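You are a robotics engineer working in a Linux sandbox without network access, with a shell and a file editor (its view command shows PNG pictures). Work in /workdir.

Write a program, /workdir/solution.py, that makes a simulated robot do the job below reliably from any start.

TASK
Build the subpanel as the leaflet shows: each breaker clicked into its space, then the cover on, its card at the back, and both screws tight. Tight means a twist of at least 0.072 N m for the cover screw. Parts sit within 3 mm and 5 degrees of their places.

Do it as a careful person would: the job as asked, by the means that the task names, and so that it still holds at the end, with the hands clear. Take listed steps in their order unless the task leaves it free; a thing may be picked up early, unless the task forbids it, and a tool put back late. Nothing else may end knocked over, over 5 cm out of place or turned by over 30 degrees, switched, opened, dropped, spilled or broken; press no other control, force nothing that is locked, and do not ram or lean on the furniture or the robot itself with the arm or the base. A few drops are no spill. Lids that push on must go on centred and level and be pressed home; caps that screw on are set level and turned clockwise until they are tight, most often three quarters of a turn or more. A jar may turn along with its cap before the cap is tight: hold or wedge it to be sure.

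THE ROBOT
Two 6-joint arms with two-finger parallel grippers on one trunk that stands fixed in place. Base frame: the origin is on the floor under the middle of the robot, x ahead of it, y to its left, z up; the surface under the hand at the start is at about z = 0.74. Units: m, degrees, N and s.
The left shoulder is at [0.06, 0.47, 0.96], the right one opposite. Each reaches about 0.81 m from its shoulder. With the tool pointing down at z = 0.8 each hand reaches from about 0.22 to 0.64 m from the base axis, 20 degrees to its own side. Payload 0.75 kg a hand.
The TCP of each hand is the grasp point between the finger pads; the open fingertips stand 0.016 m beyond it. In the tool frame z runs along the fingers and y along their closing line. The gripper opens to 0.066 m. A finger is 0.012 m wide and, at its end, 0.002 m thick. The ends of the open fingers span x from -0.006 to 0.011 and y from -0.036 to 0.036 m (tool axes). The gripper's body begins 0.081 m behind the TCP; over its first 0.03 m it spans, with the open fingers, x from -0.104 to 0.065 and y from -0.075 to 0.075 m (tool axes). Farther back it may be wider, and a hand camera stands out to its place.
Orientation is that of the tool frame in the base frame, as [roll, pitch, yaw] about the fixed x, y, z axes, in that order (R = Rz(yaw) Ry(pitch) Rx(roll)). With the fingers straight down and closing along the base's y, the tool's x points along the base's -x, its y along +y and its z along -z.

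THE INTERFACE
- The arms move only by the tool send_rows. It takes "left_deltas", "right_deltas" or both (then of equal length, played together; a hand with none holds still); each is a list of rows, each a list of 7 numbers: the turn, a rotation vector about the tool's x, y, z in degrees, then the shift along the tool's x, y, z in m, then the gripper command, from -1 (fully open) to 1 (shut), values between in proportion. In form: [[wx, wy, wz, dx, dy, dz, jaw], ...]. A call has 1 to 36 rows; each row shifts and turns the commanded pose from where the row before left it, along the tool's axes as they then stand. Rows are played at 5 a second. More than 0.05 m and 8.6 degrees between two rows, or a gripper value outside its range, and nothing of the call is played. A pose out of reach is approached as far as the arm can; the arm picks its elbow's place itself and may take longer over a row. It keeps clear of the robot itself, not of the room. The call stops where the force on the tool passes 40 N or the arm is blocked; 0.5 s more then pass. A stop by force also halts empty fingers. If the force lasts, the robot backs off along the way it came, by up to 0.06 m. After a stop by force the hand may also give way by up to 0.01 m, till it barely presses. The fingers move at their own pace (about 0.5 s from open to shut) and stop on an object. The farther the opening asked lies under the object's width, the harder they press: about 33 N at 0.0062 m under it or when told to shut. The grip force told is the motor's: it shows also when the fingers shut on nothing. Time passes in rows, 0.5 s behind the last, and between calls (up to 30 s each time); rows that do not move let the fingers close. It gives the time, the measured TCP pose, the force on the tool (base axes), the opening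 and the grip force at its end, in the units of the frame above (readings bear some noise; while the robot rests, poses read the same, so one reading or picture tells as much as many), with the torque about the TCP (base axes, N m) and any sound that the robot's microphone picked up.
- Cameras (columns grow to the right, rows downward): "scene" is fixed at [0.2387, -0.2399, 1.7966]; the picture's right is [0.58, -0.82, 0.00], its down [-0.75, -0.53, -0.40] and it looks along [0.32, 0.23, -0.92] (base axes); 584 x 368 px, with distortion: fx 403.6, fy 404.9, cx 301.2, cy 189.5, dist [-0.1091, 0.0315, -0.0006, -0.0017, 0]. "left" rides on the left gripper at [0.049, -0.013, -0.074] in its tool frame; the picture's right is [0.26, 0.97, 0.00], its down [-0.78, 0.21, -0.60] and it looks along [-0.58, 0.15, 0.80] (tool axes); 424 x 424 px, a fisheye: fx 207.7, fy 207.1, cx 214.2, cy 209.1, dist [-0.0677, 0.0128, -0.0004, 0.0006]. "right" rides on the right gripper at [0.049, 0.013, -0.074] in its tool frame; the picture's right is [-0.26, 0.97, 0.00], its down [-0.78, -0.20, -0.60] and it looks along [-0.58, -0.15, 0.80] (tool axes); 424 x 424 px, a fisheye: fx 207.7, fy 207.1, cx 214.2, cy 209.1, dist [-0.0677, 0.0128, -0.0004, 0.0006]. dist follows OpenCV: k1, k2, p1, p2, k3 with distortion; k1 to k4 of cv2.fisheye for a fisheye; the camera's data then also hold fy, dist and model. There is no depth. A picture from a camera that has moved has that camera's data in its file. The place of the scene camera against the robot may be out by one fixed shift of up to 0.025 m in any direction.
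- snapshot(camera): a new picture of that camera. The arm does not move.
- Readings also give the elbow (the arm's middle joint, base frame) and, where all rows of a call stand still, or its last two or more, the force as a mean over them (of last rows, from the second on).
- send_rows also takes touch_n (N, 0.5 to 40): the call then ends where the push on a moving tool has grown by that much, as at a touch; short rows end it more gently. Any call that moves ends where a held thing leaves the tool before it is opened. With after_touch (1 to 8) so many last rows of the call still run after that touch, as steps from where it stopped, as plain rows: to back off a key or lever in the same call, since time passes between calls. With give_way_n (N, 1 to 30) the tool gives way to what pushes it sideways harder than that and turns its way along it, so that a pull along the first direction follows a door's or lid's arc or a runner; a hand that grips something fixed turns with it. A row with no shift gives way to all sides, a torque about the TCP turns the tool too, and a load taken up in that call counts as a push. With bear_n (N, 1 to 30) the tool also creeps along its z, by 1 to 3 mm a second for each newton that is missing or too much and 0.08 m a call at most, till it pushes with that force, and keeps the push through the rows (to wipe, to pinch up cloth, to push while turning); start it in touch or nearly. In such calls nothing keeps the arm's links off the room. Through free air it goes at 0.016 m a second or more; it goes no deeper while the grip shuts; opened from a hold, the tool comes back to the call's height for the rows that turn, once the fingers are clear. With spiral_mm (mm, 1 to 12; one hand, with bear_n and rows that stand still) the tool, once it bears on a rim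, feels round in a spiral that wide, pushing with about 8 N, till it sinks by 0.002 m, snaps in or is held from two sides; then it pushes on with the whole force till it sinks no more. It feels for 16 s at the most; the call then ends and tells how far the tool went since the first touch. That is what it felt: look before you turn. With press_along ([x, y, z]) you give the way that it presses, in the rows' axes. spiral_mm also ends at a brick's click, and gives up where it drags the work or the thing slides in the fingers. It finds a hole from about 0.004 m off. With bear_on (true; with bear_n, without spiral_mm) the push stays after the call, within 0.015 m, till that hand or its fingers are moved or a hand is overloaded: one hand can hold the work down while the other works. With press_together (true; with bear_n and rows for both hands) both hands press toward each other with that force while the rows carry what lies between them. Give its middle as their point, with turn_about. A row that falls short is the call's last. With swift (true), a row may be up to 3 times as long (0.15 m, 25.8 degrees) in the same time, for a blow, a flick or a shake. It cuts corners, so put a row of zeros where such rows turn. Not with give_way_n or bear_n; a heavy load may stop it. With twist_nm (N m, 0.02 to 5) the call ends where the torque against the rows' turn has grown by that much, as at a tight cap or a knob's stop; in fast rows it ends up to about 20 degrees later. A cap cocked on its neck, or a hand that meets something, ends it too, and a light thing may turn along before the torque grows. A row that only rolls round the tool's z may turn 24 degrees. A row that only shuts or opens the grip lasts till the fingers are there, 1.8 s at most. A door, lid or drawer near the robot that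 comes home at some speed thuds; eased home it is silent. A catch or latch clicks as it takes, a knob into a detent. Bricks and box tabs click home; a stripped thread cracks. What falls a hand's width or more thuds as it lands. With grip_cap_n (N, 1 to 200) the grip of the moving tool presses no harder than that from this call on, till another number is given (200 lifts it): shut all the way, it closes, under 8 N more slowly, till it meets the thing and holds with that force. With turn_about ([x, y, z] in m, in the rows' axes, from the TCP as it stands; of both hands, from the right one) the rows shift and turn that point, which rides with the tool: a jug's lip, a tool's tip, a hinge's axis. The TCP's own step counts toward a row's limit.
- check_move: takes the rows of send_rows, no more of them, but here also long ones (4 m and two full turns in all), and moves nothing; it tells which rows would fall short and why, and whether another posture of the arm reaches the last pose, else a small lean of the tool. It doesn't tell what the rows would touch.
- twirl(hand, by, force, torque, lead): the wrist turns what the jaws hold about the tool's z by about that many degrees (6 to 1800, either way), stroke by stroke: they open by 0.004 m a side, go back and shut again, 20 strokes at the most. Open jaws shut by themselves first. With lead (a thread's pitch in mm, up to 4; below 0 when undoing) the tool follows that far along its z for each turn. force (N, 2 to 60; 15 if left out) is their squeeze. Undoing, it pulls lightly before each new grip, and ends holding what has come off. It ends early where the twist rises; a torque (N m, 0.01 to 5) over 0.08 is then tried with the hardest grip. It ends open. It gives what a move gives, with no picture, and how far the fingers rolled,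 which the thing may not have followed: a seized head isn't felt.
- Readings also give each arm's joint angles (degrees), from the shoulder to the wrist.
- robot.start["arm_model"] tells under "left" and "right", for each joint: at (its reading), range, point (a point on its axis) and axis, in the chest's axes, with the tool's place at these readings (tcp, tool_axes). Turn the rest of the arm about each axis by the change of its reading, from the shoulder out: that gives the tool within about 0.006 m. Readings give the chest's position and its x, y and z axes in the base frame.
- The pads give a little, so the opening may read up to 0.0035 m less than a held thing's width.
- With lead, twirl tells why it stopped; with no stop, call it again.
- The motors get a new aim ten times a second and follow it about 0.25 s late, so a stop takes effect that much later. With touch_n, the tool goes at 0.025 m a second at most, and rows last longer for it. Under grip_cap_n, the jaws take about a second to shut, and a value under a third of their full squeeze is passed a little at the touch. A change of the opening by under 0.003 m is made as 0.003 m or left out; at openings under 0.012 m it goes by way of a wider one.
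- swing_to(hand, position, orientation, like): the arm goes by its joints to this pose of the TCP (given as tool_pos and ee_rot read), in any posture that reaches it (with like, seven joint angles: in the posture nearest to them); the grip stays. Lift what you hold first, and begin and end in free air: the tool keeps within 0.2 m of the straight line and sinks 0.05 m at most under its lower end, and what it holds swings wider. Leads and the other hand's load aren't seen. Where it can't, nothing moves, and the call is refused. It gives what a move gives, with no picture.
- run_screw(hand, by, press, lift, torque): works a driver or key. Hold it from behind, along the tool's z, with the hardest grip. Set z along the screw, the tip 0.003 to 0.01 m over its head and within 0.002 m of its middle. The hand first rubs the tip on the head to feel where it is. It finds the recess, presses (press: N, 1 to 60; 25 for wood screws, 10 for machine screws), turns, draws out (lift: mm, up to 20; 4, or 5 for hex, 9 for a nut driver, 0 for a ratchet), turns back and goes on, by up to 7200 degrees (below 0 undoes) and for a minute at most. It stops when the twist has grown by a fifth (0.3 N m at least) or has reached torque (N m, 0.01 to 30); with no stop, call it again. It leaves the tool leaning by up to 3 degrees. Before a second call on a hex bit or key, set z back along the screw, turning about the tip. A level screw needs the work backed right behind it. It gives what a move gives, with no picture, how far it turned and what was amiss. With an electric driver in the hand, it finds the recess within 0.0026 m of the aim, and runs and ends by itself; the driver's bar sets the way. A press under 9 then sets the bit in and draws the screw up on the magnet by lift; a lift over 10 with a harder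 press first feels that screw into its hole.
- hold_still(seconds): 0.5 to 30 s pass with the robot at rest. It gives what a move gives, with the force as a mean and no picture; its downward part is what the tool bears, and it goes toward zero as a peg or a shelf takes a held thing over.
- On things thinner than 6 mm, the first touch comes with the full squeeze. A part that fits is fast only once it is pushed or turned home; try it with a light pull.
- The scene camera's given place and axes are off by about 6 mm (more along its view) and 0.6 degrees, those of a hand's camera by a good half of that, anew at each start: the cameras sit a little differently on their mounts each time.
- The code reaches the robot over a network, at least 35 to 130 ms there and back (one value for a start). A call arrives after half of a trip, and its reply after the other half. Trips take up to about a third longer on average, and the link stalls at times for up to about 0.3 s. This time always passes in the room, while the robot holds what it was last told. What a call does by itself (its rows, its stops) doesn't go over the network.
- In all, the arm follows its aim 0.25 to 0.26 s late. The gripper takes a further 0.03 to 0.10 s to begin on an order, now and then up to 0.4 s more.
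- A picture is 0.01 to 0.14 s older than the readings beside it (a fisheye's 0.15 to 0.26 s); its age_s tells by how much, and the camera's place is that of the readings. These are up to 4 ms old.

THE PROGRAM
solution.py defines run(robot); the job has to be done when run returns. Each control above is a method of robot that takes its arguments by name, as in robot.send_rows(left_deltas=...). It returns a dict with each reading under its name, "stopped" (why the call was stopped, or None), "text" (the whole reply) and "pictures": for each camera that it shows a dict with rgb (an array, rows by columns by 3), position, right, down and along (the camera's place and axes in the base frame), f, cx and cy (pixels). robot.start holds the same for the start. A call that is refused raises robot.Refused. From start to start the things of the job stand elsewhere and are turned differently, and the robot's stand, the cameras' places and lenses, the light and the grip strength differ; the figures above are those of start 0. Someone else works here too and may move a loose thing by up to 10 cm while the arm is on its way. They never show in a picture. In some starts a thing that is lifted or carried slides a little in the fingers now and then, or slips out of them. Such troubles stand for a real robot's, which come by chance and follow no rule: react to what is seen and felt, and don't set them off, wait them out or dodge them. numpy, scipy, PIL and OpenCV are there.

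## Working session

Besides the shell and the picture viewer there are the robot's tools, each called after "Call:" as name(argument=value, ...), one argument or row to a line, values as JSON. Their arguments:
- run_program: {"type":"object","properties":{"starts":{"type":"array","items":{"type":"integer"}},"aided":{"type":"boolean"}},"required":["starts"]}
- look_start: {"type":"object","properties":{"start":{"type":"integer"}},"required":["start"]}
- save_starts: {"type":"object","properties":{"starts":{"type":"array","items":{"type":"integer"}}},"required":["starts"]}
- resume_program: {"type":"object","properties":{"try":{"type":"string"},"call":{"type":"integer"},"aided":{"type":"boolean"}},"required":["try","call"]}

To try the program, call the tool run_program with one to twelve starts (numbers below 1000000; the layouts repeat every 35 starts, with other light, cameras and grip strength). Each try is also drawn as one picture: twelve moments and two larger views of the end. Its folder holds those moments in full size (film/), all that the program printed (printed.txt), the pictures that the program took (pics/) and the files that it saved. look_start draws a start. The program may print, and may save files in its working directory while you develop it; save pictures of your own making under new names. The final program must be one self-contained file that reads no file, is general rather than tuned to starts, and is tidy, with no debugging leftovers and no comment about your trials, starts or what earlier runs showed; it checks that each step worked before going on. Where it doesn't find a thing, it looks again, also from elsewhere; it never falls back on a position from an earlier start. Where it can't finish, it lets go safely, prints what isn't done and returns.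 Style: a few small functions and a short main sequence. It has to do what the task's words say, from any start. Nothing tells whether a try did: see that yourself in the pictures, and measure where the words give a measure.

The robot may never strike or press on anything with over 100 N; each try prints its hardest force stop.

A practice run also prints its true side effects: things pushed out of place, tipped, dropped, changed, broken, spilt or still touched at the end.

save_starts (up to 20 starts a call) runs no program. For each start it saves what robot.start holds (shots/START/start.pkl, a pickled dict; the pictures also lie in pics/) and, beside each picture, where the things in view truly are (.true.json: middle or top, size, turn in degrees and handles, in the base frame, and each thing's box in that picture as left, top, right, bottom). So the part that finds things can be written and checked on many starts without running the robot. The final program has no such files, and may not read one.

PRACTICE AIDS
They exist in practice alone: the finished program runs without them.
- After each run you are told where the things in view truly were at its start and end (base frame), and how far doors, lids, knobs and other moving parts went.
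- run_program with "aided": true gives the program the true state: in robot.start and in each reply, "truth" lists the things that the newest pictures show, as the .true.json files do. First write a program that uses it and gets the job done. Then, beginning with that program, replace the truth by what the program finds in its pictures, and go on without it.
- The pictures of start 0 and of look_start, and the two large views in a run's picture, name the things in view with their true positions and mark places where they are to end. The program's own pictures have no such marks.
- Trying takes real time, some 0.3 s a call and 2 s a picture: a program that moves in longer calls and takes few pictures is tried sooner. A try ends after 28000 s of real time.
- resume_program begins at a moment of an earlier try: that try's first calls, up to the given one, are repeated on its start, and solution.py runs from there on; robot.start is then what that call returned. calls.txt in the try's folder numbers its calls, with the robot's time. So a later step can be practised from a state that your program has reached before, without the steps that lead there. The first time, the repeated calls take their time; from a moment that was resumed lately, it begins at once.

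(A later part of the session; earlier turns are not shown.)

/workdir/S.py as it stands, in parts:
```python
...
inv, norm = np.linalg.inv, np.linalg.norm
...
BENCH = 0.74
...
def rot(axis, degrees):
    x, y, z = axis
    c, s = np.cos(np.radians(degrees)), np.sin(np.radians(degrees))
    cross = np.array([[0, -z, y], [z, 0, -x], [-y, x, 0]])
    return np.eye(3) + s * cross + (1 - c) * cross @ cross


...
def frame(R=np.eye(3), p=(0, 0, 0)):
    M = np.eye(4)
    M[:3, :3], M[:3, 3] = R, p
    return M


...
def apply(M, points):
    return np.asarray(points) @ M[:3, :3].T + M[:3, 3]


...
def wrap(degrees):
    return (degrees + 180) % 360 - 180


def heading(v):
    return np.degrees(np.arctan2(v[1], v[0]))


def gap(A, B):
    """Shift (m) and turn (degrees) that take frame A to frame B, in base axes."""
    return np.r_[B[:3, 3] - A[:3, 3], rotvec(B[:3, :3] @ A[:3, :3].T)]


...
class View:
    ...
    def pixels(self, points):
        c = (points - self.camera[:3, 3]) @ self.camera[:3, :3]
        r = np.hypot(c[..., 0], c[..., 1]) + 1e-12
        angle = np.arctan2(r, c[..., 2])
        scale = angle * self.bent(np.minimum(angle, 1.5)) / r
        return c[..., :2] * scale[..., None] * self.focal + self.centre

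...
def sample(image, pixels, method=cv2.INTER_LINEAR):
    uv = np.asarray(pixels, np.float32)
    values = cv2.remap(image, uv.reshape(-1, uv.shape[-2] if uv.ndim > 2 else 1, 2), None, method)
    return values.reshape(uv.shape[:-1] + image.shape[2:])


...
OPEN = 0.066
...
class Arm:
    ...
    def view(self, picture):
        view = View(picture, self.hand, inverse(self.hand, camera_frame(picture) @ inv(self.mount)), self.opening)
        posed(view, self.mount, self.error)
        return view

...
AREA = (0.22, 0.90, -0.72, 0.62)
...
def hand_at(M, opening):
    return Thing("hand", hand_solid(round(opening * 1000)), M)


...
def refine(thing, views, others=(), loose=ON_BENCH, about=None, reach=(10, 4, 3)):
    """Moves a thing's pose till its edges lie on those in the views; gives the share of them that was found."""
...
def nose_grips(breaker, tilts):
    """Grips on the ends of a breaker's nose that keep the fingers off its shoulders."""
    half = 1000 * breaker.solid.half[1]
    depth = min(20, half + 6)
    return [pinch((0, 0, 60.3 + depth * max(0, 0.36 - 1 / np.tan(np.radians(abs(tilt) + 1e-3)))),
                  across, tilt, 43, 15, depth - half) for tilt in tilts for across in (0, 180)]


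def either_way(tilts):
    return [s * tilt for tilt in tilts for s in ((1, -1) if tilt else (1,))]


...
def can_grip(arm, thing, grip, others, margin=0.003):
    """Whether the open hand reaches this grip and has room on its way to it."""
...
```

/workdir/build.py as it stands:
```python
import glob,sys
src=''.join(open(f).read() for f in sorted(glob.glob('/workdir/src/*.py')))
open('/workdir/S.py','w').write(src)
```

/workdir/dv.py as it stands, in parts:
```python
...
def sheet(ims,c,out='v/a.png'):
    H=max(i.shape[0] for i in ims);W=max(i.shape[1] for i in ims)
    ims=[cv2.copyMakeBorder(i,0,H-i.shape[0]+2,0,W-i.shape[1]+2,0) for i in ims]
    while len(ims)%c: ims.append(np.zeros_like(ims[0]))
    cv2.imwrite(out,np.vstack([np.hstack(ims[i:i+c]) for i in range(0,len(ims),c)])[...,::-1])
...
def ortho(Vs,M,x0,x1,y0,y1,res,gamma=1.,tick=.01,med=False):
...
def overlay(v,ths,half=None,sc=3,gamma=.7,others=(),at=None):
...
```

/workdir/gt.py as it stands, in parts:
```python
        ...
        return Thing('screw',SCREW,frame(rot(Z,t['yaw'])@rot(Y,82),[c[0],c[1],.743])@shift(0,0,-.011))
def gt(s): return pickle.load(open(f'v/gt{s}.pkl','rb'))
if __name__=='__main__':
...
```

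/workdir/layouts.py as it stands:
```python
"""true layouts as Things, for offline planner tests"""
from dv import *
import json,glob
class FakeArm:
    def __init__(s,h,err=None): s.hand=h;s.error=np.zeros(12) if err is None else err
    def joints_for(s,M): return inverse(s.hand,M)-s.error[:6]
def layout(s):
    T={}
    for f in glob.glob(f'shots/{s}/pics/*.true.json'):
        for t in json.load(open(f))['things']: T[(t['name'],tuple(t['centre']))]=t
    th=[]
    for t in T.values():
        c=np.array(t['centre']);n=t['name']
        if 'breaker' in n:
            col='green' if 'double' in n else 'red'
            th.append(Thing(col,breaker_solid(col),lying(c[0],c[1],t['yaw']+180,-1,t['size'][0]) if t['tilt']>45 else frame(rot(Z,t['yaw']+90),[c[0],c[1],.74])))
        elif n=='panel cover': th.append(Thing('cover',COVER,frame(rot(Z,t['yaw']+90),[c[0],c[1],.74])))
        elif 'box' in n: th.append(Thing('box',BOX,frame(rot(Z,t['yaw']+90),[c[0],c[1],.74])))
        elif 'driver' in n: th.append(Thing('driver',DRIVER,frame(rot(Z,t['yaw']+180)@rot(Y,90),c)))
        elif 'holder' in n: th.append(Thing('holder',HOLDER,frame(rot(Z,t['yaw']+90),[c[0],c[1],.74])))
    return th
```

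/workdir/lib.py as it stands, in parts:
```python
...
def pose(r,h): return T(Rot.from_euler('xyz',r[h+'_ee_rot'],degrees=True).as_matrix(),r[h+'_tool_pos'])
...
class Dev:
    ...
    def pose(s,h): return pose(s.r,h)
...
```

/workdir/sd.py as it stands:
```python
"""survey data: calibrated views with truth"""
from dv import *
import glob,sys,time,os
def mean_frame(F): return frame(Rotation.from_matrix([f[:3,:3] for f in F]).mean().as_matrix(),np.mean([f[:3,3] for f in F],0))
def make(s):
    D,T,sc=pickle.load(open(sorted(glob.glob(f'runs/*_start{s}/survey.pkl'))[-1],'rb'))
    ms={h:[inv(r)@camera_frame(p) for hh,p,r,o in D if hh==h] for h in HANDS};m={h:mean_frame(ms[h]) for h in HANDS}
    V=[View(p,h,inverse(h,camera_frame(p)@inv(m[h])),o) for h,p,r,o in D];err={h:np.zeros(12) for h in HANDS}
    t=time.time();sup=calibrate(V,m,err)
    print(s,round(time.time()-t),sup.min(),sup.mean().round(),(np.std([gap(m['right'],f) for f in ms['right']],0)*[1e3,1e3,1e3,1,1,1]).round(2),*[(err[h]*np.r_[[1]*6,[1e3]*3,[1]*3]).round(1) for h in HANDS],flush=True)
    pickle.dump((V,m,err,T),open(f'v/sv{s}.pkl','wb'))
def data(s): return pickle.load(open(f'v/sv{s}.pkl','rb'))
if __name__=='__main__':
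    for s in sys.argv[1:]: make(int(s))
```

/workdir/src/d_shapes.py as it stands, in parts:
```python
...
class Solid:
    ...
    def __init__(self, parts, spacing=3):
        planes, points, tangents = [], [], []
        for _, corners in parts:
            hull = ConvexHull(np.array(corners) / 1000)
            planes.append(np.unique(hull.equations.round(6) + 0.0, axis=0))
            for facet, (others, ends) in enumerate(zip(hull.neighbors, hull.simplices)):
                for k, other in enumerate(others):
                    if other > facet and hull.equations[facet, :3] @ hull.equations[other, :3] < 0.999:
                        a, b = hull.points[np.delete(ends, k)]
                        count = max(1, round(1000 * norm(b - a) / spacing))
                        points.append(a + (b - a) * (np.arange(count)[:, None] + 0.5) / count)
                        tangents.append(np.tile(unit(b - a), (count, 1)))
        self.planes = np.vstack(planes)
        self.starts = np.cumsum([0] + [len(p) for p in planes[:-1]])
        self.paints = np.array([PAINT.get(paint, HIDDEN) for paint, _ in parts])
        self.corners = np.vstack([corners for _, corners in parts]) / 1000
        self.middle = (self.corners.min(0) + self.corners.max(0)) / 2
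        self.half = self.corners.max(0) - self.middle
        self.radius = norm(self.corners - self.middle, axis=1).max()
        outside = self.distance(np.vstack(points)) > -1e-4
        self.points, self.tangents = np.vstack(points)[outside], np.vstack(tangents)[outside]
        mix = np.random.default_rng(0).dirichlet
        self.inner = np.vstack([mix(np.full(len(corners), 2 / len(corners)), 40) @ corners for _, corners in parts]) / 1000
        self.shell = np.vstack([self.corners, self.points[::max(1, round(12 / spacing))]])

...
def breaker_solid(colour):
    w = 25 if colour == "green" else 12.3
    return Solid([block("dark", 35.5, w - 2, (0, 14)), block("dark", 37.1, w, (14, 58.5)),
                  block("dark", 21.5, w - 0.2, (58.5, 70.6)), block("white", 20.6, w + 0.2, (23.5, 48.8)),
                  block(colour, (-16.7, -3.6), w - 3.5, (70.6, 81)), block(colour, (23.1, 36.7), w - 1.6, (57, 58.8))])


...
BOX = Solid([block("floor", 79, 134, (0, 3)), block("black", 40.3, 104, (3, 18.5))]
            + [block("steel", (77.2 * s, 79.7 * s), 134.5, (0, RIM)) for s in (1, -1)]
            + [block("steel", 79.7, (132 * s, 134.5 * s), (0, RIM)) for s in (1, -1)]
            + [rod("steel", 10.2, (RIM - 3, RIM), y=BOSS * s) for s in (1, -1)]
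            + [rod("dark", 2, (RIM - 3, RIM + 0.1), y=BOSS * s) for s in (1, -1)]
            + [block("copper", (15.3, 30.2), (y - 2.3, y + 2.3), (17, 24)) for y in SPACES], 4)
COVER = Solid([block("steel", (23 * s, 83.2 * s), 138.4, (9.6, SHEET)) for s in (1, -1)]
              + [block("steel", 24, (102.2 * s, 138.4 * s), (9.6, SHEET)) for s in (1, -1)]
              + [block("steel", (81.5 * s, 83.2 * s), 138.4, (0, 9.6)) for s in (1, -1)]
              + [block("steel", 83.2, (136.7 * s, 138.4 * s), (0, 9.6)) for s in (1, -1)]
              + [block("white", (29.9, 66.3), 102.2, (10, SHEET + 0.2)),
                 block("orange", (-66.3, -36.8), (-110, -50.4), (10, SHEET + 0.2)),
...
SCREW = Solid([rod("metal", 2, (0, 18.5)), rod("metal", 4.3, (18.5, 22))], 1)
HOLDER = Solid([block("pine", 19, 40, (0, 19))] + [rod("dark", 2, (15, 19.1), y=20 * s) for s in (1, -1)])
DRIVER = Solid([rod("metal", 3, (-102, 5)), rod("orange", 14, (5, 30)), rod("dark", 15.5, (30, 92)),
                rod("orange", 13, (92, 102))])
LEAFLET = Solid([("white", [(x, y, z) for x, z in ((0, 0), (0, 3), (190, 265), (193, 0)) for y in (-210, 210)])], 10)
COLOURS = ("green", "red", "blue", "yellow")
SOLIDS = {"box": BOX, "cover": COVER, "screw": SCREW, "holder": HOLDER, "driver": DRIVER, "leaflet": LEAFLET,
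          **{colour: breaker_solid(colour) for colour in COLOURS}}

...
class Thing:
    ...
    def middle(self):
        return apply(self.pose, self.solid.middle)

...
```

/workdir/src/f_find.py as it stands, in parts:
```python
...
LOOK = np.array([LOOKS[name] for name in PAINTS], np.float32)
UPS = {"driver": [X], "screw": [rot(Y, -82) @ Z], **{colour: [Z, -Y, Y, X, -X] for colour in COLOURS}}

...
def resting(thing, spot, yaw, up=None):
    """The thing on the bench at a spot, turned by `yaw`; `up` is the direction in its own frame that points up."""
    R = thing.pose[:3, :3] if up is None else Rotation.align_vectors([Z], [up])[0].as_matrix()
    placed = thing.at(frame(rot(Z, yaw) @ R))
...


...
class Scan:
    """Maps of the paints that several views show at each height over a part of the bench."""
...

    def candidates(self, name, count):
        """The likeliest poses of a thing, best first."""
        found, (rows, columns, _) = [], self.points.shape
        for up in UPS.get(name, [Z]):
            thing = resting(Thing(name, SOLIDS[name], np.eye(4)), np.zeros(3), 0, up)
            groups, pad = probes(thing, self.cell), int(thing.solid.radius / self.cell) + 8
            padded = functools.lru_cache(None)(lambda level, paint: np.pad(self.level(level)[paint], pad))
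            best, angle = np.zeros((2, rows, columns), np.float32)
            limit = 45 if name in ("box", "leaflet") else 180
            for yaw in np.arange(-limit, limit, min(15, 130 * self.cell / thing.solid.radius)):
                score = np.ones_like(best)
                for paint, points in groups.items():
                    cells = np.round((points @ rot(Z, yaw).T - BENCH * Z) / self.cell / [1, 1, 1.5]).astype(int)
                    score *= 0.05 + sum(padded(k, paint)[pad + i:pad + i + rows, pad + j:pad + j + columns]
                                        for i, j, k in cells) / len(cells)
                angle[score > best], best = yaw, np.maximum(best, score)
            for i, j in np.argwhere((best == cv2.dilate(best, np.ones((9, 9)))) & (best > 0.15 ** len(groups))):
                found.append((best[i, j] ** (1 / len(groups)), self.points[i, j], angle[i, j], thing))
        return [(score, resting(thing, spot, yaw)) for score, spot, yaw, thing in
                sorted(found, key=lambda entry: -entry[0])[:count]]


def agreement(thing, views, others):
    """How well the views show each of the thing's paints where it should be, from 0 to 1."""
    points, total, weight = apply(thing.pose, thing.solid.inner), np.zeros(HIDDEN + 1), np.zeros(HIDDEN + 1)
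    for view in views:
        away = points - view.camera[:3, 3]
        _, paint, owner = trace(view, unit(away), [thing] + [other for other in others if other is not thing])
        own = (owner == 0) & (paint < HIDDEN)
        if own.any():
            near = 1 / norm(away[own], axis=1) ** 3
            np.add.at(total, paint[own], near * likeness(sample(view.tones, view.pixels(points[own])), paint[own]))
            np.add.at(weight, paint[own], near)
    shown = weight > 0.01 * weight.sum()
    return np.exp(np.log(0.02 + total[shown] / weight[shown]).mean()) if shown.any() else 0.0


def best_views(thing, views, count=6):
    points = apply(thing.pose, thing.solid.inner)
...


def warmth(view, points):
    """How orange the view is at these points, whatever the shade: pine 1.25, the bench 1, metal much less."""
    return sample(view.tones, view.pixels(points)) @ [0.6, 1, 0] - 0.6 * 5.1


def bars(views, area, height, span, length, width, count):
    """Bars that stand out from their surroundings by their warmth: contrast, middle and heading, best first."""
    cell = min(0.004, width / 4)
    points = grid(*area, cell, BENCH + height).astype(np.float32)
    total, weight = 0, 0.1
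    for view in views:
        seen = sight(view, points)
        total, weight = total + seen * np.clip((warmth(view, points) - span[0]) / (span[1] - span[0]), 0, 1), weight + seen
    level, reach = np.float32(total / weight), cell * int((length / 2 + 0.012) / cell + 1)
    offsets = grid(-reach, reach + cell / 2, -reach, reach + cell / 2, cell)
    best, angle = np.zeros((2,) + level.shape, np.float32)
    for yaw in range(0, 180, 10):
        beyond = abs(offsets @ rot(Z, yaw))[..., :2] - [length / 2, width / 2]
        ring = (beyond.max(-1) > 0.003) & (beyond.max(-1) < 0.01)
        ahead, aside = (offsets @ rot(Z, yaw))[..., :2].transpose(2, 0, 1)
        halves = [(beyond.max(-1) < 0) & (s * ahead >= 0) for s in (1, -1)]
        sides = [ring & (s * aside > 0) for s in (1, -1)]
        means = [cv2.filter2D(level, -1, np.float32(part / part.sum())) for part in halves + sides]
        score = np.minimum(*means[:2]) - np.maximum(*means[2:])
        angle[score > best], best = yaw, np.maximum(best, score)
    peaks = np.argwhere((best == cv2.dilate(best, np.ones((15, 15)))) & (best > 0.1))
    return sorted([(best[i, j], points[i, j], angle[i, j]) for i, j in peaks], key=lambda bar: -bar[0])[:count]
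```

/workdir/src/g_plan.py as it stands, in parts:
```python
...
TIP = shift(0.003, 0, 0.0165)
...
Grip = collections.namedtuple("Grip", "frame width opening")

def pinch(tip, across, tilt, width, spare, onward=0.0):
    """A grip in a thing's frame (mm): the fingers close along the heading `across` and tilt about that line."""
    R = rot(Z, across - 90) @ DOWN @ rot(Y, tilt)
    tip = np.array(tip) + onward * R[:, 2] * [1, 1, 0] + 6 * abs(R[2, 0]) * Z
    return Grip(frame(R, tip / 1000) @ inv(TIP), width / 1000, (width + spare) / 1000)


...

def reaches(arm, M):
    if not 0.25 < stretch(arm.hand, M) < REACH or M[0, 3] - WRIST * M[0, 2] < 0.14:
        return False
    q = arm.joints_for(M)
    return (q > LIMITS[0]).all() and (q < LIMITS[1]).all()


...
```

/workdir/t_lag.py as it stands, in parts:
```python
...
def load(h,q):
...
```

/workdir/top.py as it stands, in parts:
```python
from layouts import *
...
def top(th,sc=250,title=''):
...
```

View /workdir/v/a.png

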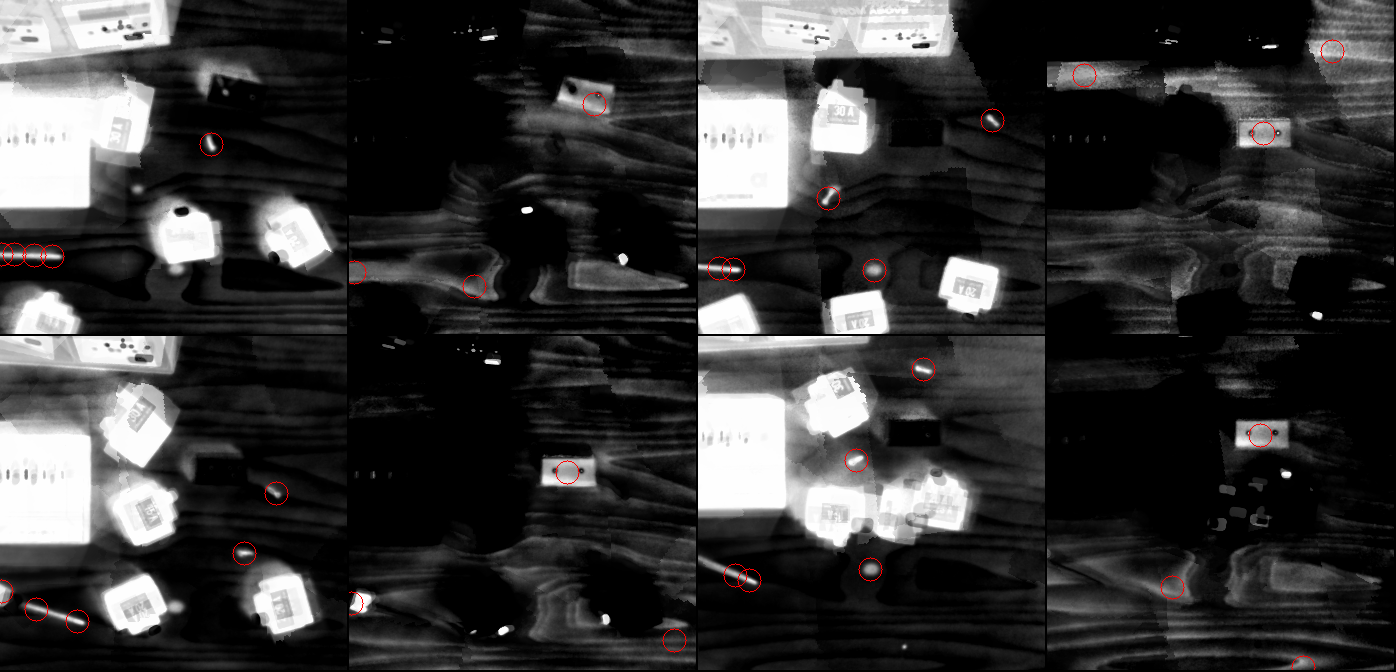

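```bash
cd /workdir && python3 - <<'E'
s=open('src/f_find.py').read()
a=s.index('        beyond = abs(offsets');b=s.index('        angle[score > best], best = yaw, np.maximum(best, score)\n    peaks')
s=s[:a]+'''        local, score = (offsets @ rot(Z, yaw))[..., :2], 1
        beyond = abs(local) - [length / 2, width / 2]
        for axis, sign in itertools.product((0, 1), (1, -1)):
            band = (sign * local[..., axis] >= 0) & (beyond[..., 1 - axis] < 0)
            inner, outer = (band & (abs(beyond[..., axis] - at) < 0.004) for at in (-0.004, 0.006))
            score = np.minimum(score, cv2.filter2D(level, -1, np.float32(inner / inner.sum() - outer / outer.sum())))
'''+s[b:]
open('src/f_find.py','w').write(s)
E
python3 build.py
cat > t1.py <<'E'
from gt import *
for s in map(int,sys.argv[1:]):
    V,m,err,T=data(s);th=gt(s);t0=time.time();print('start',s,end=' ')
    for n,C in (('screw',bars(V,(.3,.8,-.62,-.1),.003,(1.0,.3),.02,.005,4)),('holder',bars(V,(.3,.8,-.62,-.1),.019,(.9,1.35),.078,.036,3))):
        o=[]
        for k,p,a in C:
            g=[t for t in th if t.name==n and norm(t.middle-p)<.025]
            o.append(f'{k*100:.0f}'+(f'*({norm((g[0].middle-p)[:2])*1e3:.0f})' if g else ''))
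        print('|',*o,end=' ')
    print(round(time.time()-t0,1))
E
export OMP_NUM_THREADS=1; python3 t1.py 0 2 4 6 8 10 > /tmp/a & python3 t1.py 1 3 5 7 9 11; wait; cat /tmp/a
```

```text
start 1 | 71*(4) 40*(3) 33 32 | 25*(1) 1.7
start 3 | 59*(3) 43 36 35 | 17*(7) 11 1.6
start 5 | 59*(10) 56*(10) 37 34 | 25*(4) 12 1.6
start 7 | 55*(8) 54*(6) 51 40 | 29*(3) 1.5
start 9 | 55*(4) 49 42 36*(3) | 22*(4) 11 1.7
start 11 | 66*(2) 62*(5) 39 38 | 35*(3) 1.6
start 0 | 58*(10) 45 39 39*(10) | 30*(3) 1.9
start 2 | 61*(13) 51*(12) 42 38 | 31*(1) 11 1.6
start 4 | 62*(6) 47 44*(7) 42 | 30*(4) 12 1.6
start 6 | 59*(7) 58*(8) 43 42 | 16*(2) 11 1.6
start 8 | 65*(8) 63*(6) 39 38 | 24*(2) 13 12 1.6
start 10 | 55*(4) 48 41 39 | 31*(3) 1.7
```

```bash
cd /workdir
cat > t1.py <<'E'
from layouts import *
def end_grips(b,tilts):
    out=[]
    for side in (1,-1):
      for end in (1,-1):
        for t in tilts:
            z=rot(Z,-side*end*t)@(-side*Y)   # pointing
            z=np.array([-end*np.sin(np.radians(t)),-side*np.cos(np.radians(t)),0])
            for f in (1,-1):
                R=np.array([np.cross(f*Z,z),f*Z,z]).T
                half=b.solid.half[1];dep=min(.018,half+.004)
                tip=np.array([end*(.0235+.006*np.cos(np.radians(t))+dep*max(0,np.tan(np.radians(20-t)))),side*(half-dep),.0293])
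                out.append(Grip(frame(R,tip)@inv(TIP),.0585,.066))
    return out
A=FakeArm('right')
for s in range(35):
    th=layout(s);g=[t for t in th if t.name=='green'][0];big=[t for t in th if t.name in('holder',)]
    n=[t for t in (55,65,75,90) if any(can_grip(A,g,G,big) for G in nose_grips(g,either_way([t])))] if g.pose[2,2]<.5 else 'standing'
    e=[t for t in (10,20,30,45,55) if any(can_grip(A,g,G,big) for G in end_grips(g,[t]))]
    d=g.middle-SHOULDER['right']
    print(s,round(norm(d[:2]),3),round(wrap(heading(g.pose[:3,2])-heading(-d))),n,e)
E
python3 t1.py
```

```text
0 0.646 -78 [] [10, 20, 30, 55]
1 0.636 80 [] [10, 20, 30]
2 0.585 -74 [55, 65, 75, 90] [10, 20, 30, 45, 55]
3 0.585 -122 [] [10, 20, 30, 45, 55]
4 0.648 -37 [55, 65, 75] [30, 45, 55]
5 0.621 -68 [55, 65, 75] [10, 20, 30, 45, 55]
6 0.612 62 [55, 65, 75] [10, 20, 30, 45, 55]
7 0.631 148 [] [10, 20, 30, 45, 55]
8 0.547 -56 [55, 65, 75, 90] [10, 20, 30, 45, 55]
9 0.575 159 [] [10, 20, 30, 45, 55]
10 0.62 -144 [] [10, 20, 30, 45, 55]
11 0.53 164 [90] [10, 20, 30, 45, 55]
12 0.614 73 [55, 65] [10, 20, 30, 45, 55]
13 0.594 -105 [] [10, 20, 30, 45]
14 0.576 -26 [55, 65, 75, 90] [10, 20, 30, 45, 55]
15 0.608 162 [] [10, 20, 30, 45, 55]
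16 0.665 -26 [55, 65, 75] []
17 0.625 -130 [] [10, 20, 30, 45, 55]
18 0.647 -48 [55, 65, 75] [20, 30, 45, 55]
19 0.61 135 [] [10, 20, 30, 45, 55]
20 0.648 158 [] []
21 0.653 15 [55, 65, 75] []
22 0.639 76 [] [10, 20, 30, 45, 55]
23 0.566 -115 [90] [10, 20, 30, 45, 55]
24 0.581 167 standing []
25 0.613 101 [] [10, 20, 30]
26 0.638 -12 [55, 65, 75] []
27 0.621 -71 [65] [10, 20, 30, 45, 55]
28 0.671 -33 [55, 65] []
29 0.635 157 [] [20, 30, 45]
30 0.649 -127 [] [10, 20, 30, 45, 55]
31 0.6 27 [55, 65, 75, 90] [10, 20, 30, 45, 55]
32 0.557 -148 [90] [10, 20, 30, 45, 55]
33 0.607 -158 [] [10, 20, 30, 45, 55]
34 0.653 89 [] [10, 20, 30]
```

```bash
cd /workdir && python3 - <<'E'
s=open('src/f_find.py').read()
s=s.replace('''    def candidates(self, name, count):
        """The likeliest poses of a thing, best first."""
        found, (rows, columns, _) = [], self.points.shape
        for up in UPS.get(name, [Z]):
            thing = resting(Thing(name, SOLIDS[name], np.eye(4)), np.zeros(3), 0, up)
''','''    def candidates(self, sought, count):
        """The likeliest poses of a thing, best first."""
        found, (rows, columns, _) = [], self.points.shape
        for up in UPS.get(sought.name, [Z]):
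            thing = resting(sought, np.zeros(3), 0, up)
''').replace('''if name in ("box", "leaflet") else 180''','''if thing.name in ("box", "leaflet") else 180''')
s=s.replace('''        return [(score, resting(thing, spot, yaw)) for score, spot, yaw, thing in
                sorted(found, key=lambda entry: -entry[0])[:count]]''','''        return [resting(thing, spot, yaw) for _, spot, yaw, thing in sorted(found, key=lambda hit: -hit[0])[:count]]''')
s=s.replace('''"screw": [rot(Y, -82) @ Z], ''','')
s+='''

def fit(thing, views, others, **options):
    """Refines a thing's pose and tells how well it then matches the views, from 0 to 1."""
    return refine(thing, views, others, **options) * agreement(thing, views, others)


def covered(point, things, margin=0.008):
    return any((abs(apply(inv(thing.pose), point) - thing.solid.middle) < thing.solid.half + margin).all()
               for thing in things)


def find_things(views, sought):
    """As many as it can of the sought things, where these views show them."""
    scan, found = Scan(views, AREA, 0.004), []
    for group in (["box"], ["cover"], ["leaflet"], COLOURS, ["driver"]):
        missing = [thing.name for thing in sought if thing.name in group]
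        options = [option for name, thing in {thing.name: thing for thing in sought if thing.name in group}.items()
                   for option in scan.candidates(thing, 12 if name == "leaflet" else 3 * missing.count(name) + 2)
                   if not covered(option.middle, found)]
        scores = [fit(option, best_views(option, views), found, reach=(10, 4)) for option in options]
        for k in np.argsort(scores)[::-1]:
            if scores[k] > 0.2 and options[k].name in missing and not covered(options[k].middle, found):
                found.append(options[k])
                missing.remove(options[k].name)
    for thing in found:
        refine(thing, best_views(thing, views), found, reach=(4, 3))
    holders = [Thing("holder", HOLDER, frame(rot(Z, yaw + 90), point - 0.019 * Z))
               for _, point, yaw in bars(views, AREA, 0.019, (0.9, 1.35), 0.078, 0.036, 8) if not covered(point, found)]
    found += holders[:1]
    return found + find_screws(views, found, AREA)


def lying_screw(point, head):
    return resting(Thing("screw", SCREW, frame(rot(Y, 82))), point, head)


def find_screws(views, things, area):
    """Whatever may be a screw lying on the bench, the likeliest first."""
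    return [lying_screw(point, yaw) for score, point, yaw in bars(views, area, 0.003, (1.0, 0.3), 0.02, 0.005, 60)
            if score > 0.28 and not covered(point, things, 0.005)]
'''
open('src/f_find.py','w').write(s)
s=open('src/d_shapes.py').read()
s=s.replace('''SOLIDS = {"box": BOX, "cover": COVER, "screw": SCREW, "holder": HOLDER, "driver": DRIVER, "leaflet": LEAFLET,
          **{colour: breaker_solid(colour) for colour in COLOURS}}''','''SOLIDS = {"box": BOX, "cover": COVER, "driver": DRIVER, "leaflet": LEAFLET,
          **{colour: breaker_solid(colour) for colour in COLOURS}}''')
s=s.replace('''        planes, points, tangents = [], [], []
''','''        self.parts, planes, points, tangents = parts, [], [], []
''')
open('src/d_shapes.py','w').write(s)
E
python3 build.py
cat > t1.py <<'E'
from gt import *
KIT=['box','cover','leaflet','driver','green']+['red']*3+['blue']*2+['yellow']
for s in map(int,sys.argv[1:]):
    V,m,err,T=data(s);th=gt(s);t0=time.time();F=find_things(V,[Thing(n,SOLIDS[n],np.eye(4)) for n in KIT]);o=[]
    for t in th:
        g=[f for f in F if f.name==t.name and norm(t.middle-f.middle)<.025]
        if not g: o.append('MISS '+t.name+str(t.middle.round(2)))
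        elif t.name not in('screw','holder','driver') and (norm(t.middle-g[0].middle)>.0015 or norm(gap(t.pose,g[0].pose)[3:])>1.5): o.append(f'{t.name} {(gap(t.pose,g[0].pose)*[1e3,1e3,1e3,1,1,1]).round(1)}')
    for f in F:
        if f.name=='leaflet': t=[t for t in T if t['name']==f.name][0];o.append(f'leaf {norm((f.middle-t["centre"])[:2])*1e3:.0f}')
        elif not [t for t in th if f.name==t.name and norm(t.middle-f.middle)<.025]: o.append('extra '+f.name+str(f.middle[:2].round(2)))
    print(s,round(time.time()-t0),*o,sep='|');pickle.dump(F,open(f'v/found{s}.pkl','wb'))
E
export OMP_NUM_THREADS=1; python3 t1.py 0 2 4 6 8 10 > /tmp/a & python3 t1.py 1 3 5 7 9 11; wait; cat /tmp/a
```

```text
1|16|leaf 5|extra screw[ 0.9  -0.51]|extra screw[ 0.84 -0.55]|extra screw[ 0.22 -0.72]|extra screw[ 0.4  -0.27]|extra screw[ 0.59 -0.65]|extra screw[ 0.68 -0.71]|extra screw[ 0.52 -0.21]
3|17|MISS holder[ 0.66 -0.45  0.75]|MISS screw[ 0.66 -0.44  0.76]|leaf 3|extra holder[0.54 0.62]|extra screw[0.82 0.61]|extra screw[ 0.52 -0.31]
5|16|leaf 12|extra screw[ 0.62 -0.4 ]|extra screw[ 0.89 -0.6 ]
7|16|leaf 6|extra screw[ 0.89 -0.6 ]|extra screw[ 0.44 -0.31]|extra screw[ 0.63 -0.69]
9|16|MISS holder[ 0.6  -0.43  0.75]|leaf 6|extra holder[0.54 0.62]|extra screw[ 0.85 -0.64]|extra screw[ 0.4  -0.36]|extra screw[ 0.9  -0.61]
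11|18|leaf 8|extra screw[ 0.59 -0.7 ]|extra screw[ 0.39 -0.32]|extra screw[ 0.84 -0.6 ]
0|16|leaf 9|extra screw[ 0.45 -0.36]|extra screw[0.81 0.61]|extra screw[0.71 0.62]
2|17|leaf 13|extra screw[0.89 0.62]|extra screw[ 0.9  -0.67]|extra screw[0.82 0.62]|extra screw[ 0.4  -0.36]
4|16|leaf 4|extra screw[ 0.9  -0.61]|extra screw[ 0.52 -0.26]|extra screw[ 0.4  -0.32]
6|16|MISS holder[ 0.61 -0.38  0.75]|leaf 6|extra holder[ 0.87 -0.55]|extra screw[ 0.85 -0.6 ]|extra screw[ 0.9  -0.62]
8|16|MISS red[ 0.47 -0.52  0.78]|leaf 11|extra screw[ 0.5 -0.5]|extra screw[ 0.84 -0.7 ]|extra screw[ 0.51 -0.36]|extra screw[ 0.39 -0.42]|extra screw[0.9  0.26]
10|17|leaf 3|extra screw[ 0.9  -0.62]|extra screw[0.79 0.6 ]
```

```bash
cd /workdir && cat > t1.py <<'E'
from gt import *
V,m,err,T=data(8);th=gt(8);t=[t for t in th if norm(t.middle-[.47,-.52,.78])<.02][0];W=best_views(t,V)
sc=Scan(V,AREA,.004)
for c in sc.candidates(t,11): print(c.middle,c.pose[2,:3],refine(c,best_views(c,V),[],reach=(10,4)),agreement(c,best_views(c,V),[]))
print(refine(t,W,th),agreement(t,W,th))
ims=[overlay(v,[t],50,2) for v in W]
for s in (1,7,9,4,0):
    V,m,err,T=data(s);F=pickle.load(open(f'v/found{s}.pkl','rb'))
    for f in F:
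        if f.name=='screw' and f.middle[0]<.8 and abs(f.middle[1])<.6:
            im=ortho(best_views(f,V,3),frame(np.eye(3),f.middle),-.025,.025,-.025,.025,.00025,tick=0);cv2.putText(im,f'{s} {f.middle[:2].round(2)}',(2,12),0,.4,(0,0,255));ims.append(im)
sheet(ims,7)
E
python3 t1.py
```

```text
Traceback (most recent call last):
  File "/workdir/t1.py", line 2, in <module>
    V,m,err,T=data(8);th=gt(8);t=[t for t in th if norm(t.middle-[.47,-.52,.78])<.02][0];W=best_views(t,V)
                                                                                           ~~~~~~~~~~^^^^^
  File "/workdir/S.py", line 772, in best_views
    points = apply(thing.pose, thing.solid.inner)
                               ^^^^^^^^^^^^^^^^^
AttributeError: 'Solid' object has no attribute 'inner'
```

View /workdir/v/a.png

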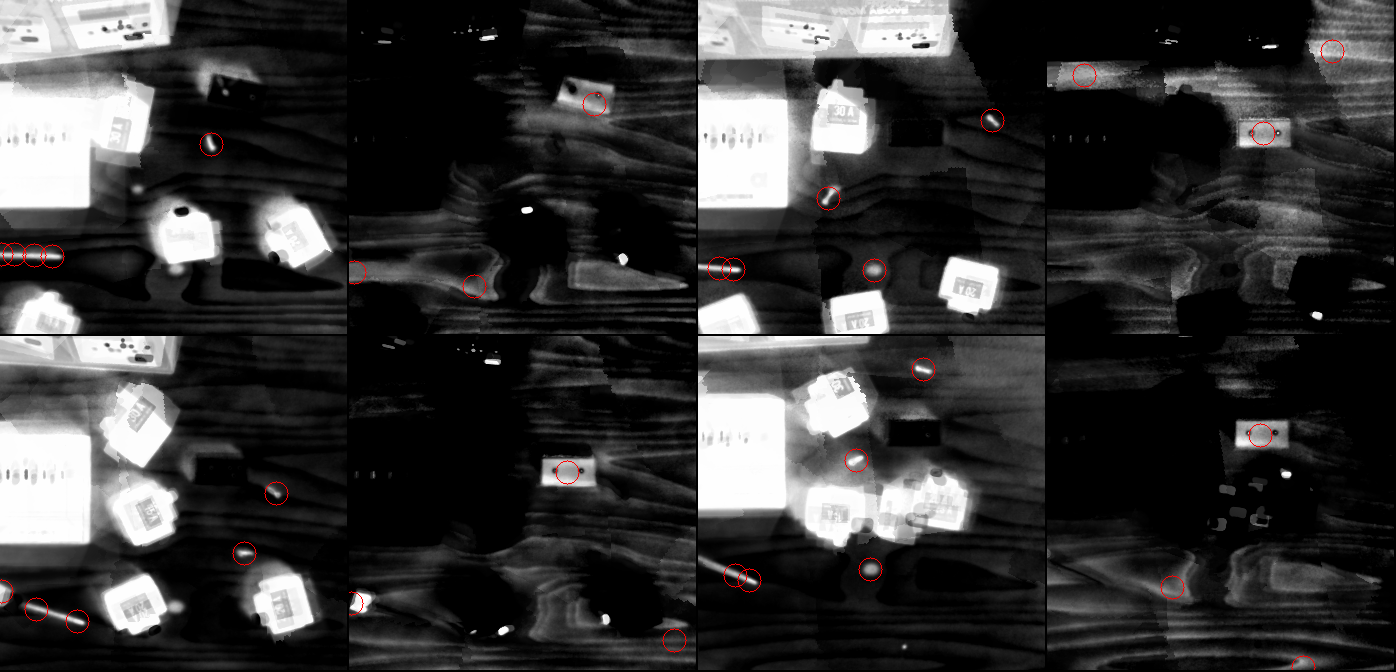

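```bash
cd /workdir && python3 - <<'E'
s=open('gt.py').read()
s=s.replace("def gt(s): return pickle.load(open(f'v/gt{s}.pkl','rb'))","ALL={**SOLIDS,'screw':SCREW,'holder':HOLDER}\ndef gt(s,k='gt'): return [Thing(t.name,ALL[t.name],t.pose) for t in pickle.load(open(f'v/{k}{s}.pkl','rb'))]")
open('gt.py','w').write(s)
E
rm v/a.png; python3 t1.py
```

```text
[ 0.352  -0.036   0.7525] [ 0. -1.  0.] 0.8106939740612048 0.8178450898477715
[ 0.348  -0.368   0.7525] [ 0. -1.  0.] 0.770355796300537 0.7641940936280442
[ 0.344  -0.368   0.7525] [0. 1. 0.] 0.5263581759016397 0.678268141646703
[ 0.344  -0.036   0.7525] [0. 1. 0.] 0.4796182279819506 0.7036981795271149
[ 0.468  -0.516   0.7805] [0. 0. 1.] 0.703719239132795 0.19536532064885356
[ 0.464  -0.516   0.7771] [-1.  0.  0.] 0.4281715328253222 0.13348970025900225
[ 0.324  -0.036   0.7771] [1. 0. 0.] 0.20402754843469523 0.39565443561711855
[ 0.368  -0.02    0.7771] [1. 0. 0.] 0.20493101257416427 0.4774570640789357
[ 0.324  -0.364   0.7771] [-1.  0.  0.] 0.2422541991712225 0.11792690099328432
[ 0.328  -0.368   0.7771] [1. 0. 0.] 0.21870749721776434 0.44902145271558946
[ 0.472  -0.512   0.7771] [1. 0. 0.] 0.3936966425228351 0.09746705958916982
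0.7030385227144869 0.19511950255477972
```

View /workdir/v/a.png

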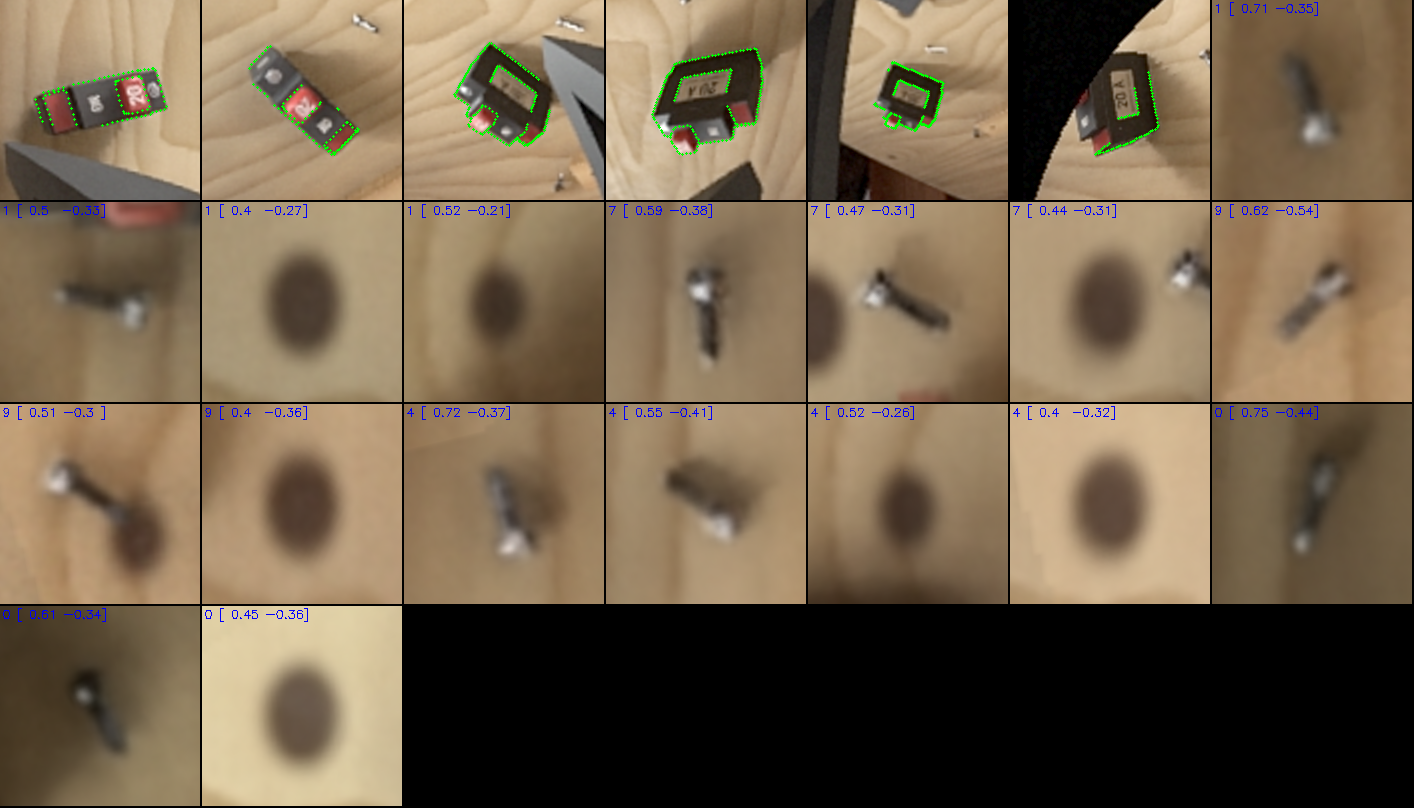

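```bash
cd /workdir && python3 - <<'E'
s=open('src/f_find.py').read()
s=s.replace("np.exp(np.log(0.02 + total[shown] / weight[shown]).mean())","np.average(total[shown] / weight[shown], weights=weight[shown] ** 0.25)")
a=s.index('def warmth(');b=s.index('def bars(')
s=s[:a]+s[b:]
s=s.replace('''def bars(views, area, height, span, length, width, count):
    """Bars that stand out from their surroundings by their warmth: contrast, middle and heading, best first."""''','''def bars(views, area, height, cue, length, width):
    """Bars that stand out by a linear cue of their tone: contrast, middle and heading, best first."""''')
s=s.replace('''        total, weight = total + seen * np.clip((warmth(view, points) - span[0]) / (span[1] - span[0]), 0, 1), weight + seen
''','''        total = total + seen * np.clip(sample(view.tones, view.pixels(points)) @ cue[:3] + cue[3], 0, 1)
        weight = weight + seen
''').replace("key=lambda bar: -bar[0])[:count]","key=lambda bar: -bar[0])")
s=s.replace("bars(views, AREA, 0.019, (0.9, 1.35), 0.078, 0.036, 8)","bars(views, area, 0.019, ORANGER, 0.078, 0.036)").replace("bars(views, area, 0.003, (1.0, 0.3), 0.02, 0.005, 60)","bars(views, area, 0.003, GREYER, 0.02, 0.005)")
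s=s.replace("UPS = ","ORANGER, GREYER = (1.3, 2.2, 0, -8.6), (-0.2, -2, 0, 3.15)\nUPS = ")
s=s.replace('''    holders = [''','''    area = work_area(found)
    holders = [''').replace("find_screws(views, found, AREA)","find_screws(views, found, area)")
s=s.replace('''def find_things(''','''def work_area(things):
    y = np.mean([thing.middle[1] for thing in things if thing.name == "leaflet"] or [-0.1]) + 0.07
    return AREA[0], 0.82, max(AREA[2], y - 0.6), min(AREA[3], y + 0.58)


def find_things(''')
open('src/f_find.py','w').write(s)
E
python3 build.py
cat > t1.py <<'E'
from gt import *
for s in map(int,sys.argv[1:]):
    V,m,err,T=data(s);th=gt(s);F=[f for f in gt(s,'found') if f.name not in('screw','holder')];A=work_area(F);print('start',s,np.round(A[2:],2),[t for t in th if t.name=='box'][0].middle[1].round(2),end=' ')
    for n,C in [('screw',bars(V,A,.003,(-k,-2,0,2.15+5*k),.02,.005)) for k in (0,.3)]+[('holder',bars(V,A,.019,ORANGER,.078,.036))]:
        o=[]
        for k,p,a in [c for c in C if not covered(c[1],F,.005)][:4]:
            g=[t for t in th if t.name==n and norm(t.middle-p)<.025]
            o.append(f'{k*100:.0f}'+('*' if g else ''))
        print('|',*o,end=' ')
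    print()
E
export OMP_NUM_THREADS=1; python3 t1.py 0 2 4 6 8 10 > /tmp/a & python3 t1.py 1 3 5 7 9 11; wait; cat /tmp/a
```

```text
start 1 [-0.64  0.54] -0.0 | 69* 42* 21 20 | 76* 44* 22 22 | 24* 13 12 11 
start 3 [-0.67  0.51] -0.1 | 47* 24 22 22 | 51* 23 22 22 | 16* 
start 5 [-0.64  0.54] -0.06 | 63* 48* 32 22 | 64* 57* 31 23 | 24* 13 
start 7 [-0.63  0.55] -0.05 | 41* 33* 24 18 | 48* 39* 25 20 | 28* 12 12 11 
start 9 [-0.72  0.39] -0.1 | 45* 39* 24 18 | 43* 40* 23 18 | 21* 13 11 11 
start 11 [-0.69  0.49] -0.05 | 49* 44* 31 29 | 58* 51* 31 29 | 34* 10 
start 0 [-0.67  0.51] -0.09 | 53* 53* 17 16 | 59* 53* 17 16 | 32* 
start 2 [-0.68  0.5 ] -0.09 | 53* 44* 21 20 | 60* 46* 24 17 | 31* 11 
start 4 [-0.64  0.54] -0.05 | 70* 42* 21 20 | 71* 48* 23 19 | 29* 12 
start 6 [-0.67  0.51] -0.05 | 52* 44* 23 19 | 57* 53* 23 19 | 15* 15 13 12 
start 8 [-0.72  0.42] -0.16 | 49* 48* 25 22 | 57* 56* 29 22 | 23* 11 
start 10 [-0.69  0.49] -0.1 | 43* 36* 18 17 | 51* 40* 20 19 | 30* 11 
```

```bash
cd /workdir && python3 - <<'E'
s=open('src/f_find.py').read()
s=s.replace("(-0.2, -2, 0, 3.15)","(-0.3, -2, 0, 3.65)").replace("score > 0.28","score > 0.33")
a=s.index('def work_area(');b=s.index('def find_things(')
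s=s[:a]+s[b:]
a=s.index('    area = work_area(found)');b=s.index('def lying_screw(')
s=s[:a]+'''    return found


def find_holder(views, things, area):
    return [Thing("holder", HOLDER, frame(rot(Z, yaw + 90), point - 0.019 * Z))
            for _, point, yaw in bars(views, area, 0.019, ORANGER, 0.078, 0.036) if not covered(point, things)][:1]


'''+s[b:]
open('src/f_find.py','w').write(s)

s=open('src/g_plan.py').read()
a=s.index('def pinch(');b=s.index('def reaches(')
s=s[:a]+'''def pinches(tip, toward, closing, width, spare):
    """The two grips, in a thing's frame (mm), whose fingers point one way and close along another."""
    R = np.array([np.cross(closing, toward), closing, toward]).T
    return [Grip(frame(R @ rot(Z, flip), np.divide(tip, 1000)) @ inv(TIP), width / 1000, min(OPEN, (width + spare) / 1000))
            for flip in (0, 180)]


def leaning(tip, closing, tilts, width, spare, onward=0.0):
    """Grips from above that lean about their closing line; the fingers' lowest corner is level with `tip`."""
    grips = []
    for tilt in [s * tilt for tilt in tilts for s in ((1, -1) if tilt else (1,))]:
        toward = rot(closing, tilt) @ -Z
        grips += pinches(tip + onward * toward * [1, 1, 0] + 6 * norm(toward[:2]) * Z, toward, closing, width, spare)
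    return grips


def nose_grips(breaker, tilts):
    """Grips on the ends of a breaker's nose that keep the fingers off its shoulders."""
    half = 1000 * breaker.solid.half[1]
    depth = min(20, half + 5)
    return [grip for tilt in tilts for grip in leaning(
        (60.3 + depth * max(0, np.tan(np.radians(tilt - 70)))) * Z, X, [tilt], 43, 15, depth - half)]


def end_grips(breaker):
    """Grips across a lying breaker's foot and shoulder."""
    side, half = np.sign(breaker.pose[2, 1]), 1000 * breaker.solid.half[1]
    return [grip for tilt in (30, 20, 45, 55) for end in (1, -1) for grip in pinches(
        (end * (24.5 + 6 * np.cos(np.radians(tilt))), side * (half - 17), 29.3),
        rot(Z, -end * side * tilt) @ (-side * Y), Z, 58.5, 8)]


def grips_for(thing):
    """The ways to hold a thing, the best first."""
    if thing.name == "driver":
        return [grip for tilt in (0, 20, -20, 40, -40) for grip in pinches((-7, 0, 48), rot(Y, tilt) @ -X, Y, 31, 20)]
    if thing.name == "screw":
        return [grip for tilt in (48, 70, 90, 115, 135) for grip in screw_grips(tilt)]
    if abs(thing.pose[2, 1]) > 0.9:
        return nose_grips(thing, (55, 65, 75, 90)) + end_grips(thing)
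    sides = [grip for tilt in range(-135, 136, 15) for toward in [rot(Y, tilt) @ -Z] if toward @ thing.pose[2, :3] < -0.45
             for grip in pinches(38 * Z + 5 * toward, toward, Y, 2000 * thing.solid.half[1], 16)]
    return nose_grips(thing, (0, 20, 35, 50)) * int(thing.pose[2, 2] > 0.9) + sides


def screw_grips(tilt):
    """Grips on a lying screw's head with the fingers' corners; at tilt 0 they would point along the screw."""
    toward = rot(Y, -tilt) @ -Z
    return pinches(20.2 * Z + 3.2 * toward - 3.2 * np.sign(90 - tilt) * np.cross(Y, -toward), toward, Y, 9, 13)


'''+s[b:]
open('src/g_plan.py','w').write(s)
E
python3 build.py; python3 - <<'E'
from dv import *
s,c=np.sin(np.radians(48)),np.cos(np.radians(48));z,back=np.array([s,0,-c]),np.array([c,0,s])
print(frame(np.array([np.cross(Y,z),Y,z]).T,(20.2*Z+3.2*z-3.2*back)/1000)@inv(TIP));print(screw_grips(48)[0].frame)
print(lying_screw(np.array([.5,0,0]),0).pose)
for t in (48,70,90,115,135):
  for g in screw_grips(t): M=lying_screw(np.array([.5,0,0]),0).pose@g.frame;print(t,M[:3,2],hand_at(M,.022).lowest-BENCH)
E
```

```text
[[-0.6691  0.      0.7431 -0.01  ]
 [ 0.      1.      0.      0.    ]
 [-0.7431  0.     -0.6691  0.029 ]
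 [ 0.      0.      0.      1.    ]]
[[-0.6691  0.      0.7431 -0.01  ]
 [ 0.      1.      0.      0.    ]
 [-0.7431  0.     -0.6691  0.029 ]
 [ 0.      0.      0.      1.    ]]
[[ 0.1392  0.      0.9903  0.4891]
 [ 0.      1.      0.      0.    ]
 [-0.9903  0.      0.1392  0.742 ]
 [ 0.      0.      0.      1.    ]]
48 [-0.5592  0.     -0.829 ] 0.000573172414982337
48 [-0.5592  0.     -0.829 ] 0.000573172414982337
70 [-0.2079  0.     -0.9781] 0.001079607720238518
70 [-0.2079  0.     -0.9781] 0.001079607720238518
90 [ 0.1392  0.     -0.9903] 0.0007879363511430482
90 [ 0.1392  0.     -0.9903] 0.0007879363511430482
115 [ 0.5446  0.     -0.8387] 0.000583097661409071
115 [ 0.5446  0.     -0.8387] 0.000583097661409071
135 [ 0.7986  0.     -0.6018] 0.0006298452746574812
135 [ 0.7986  0.     -0.6018] -0.013751308793645611
```

```bash
cd /workdir
grep -n "pinch\|either_way" ex.py | cut -c1-80
```

```text
45:    return [pinch((-49.6,0,14.5),a,t,42,18) for t in either_way(along) for a 
```

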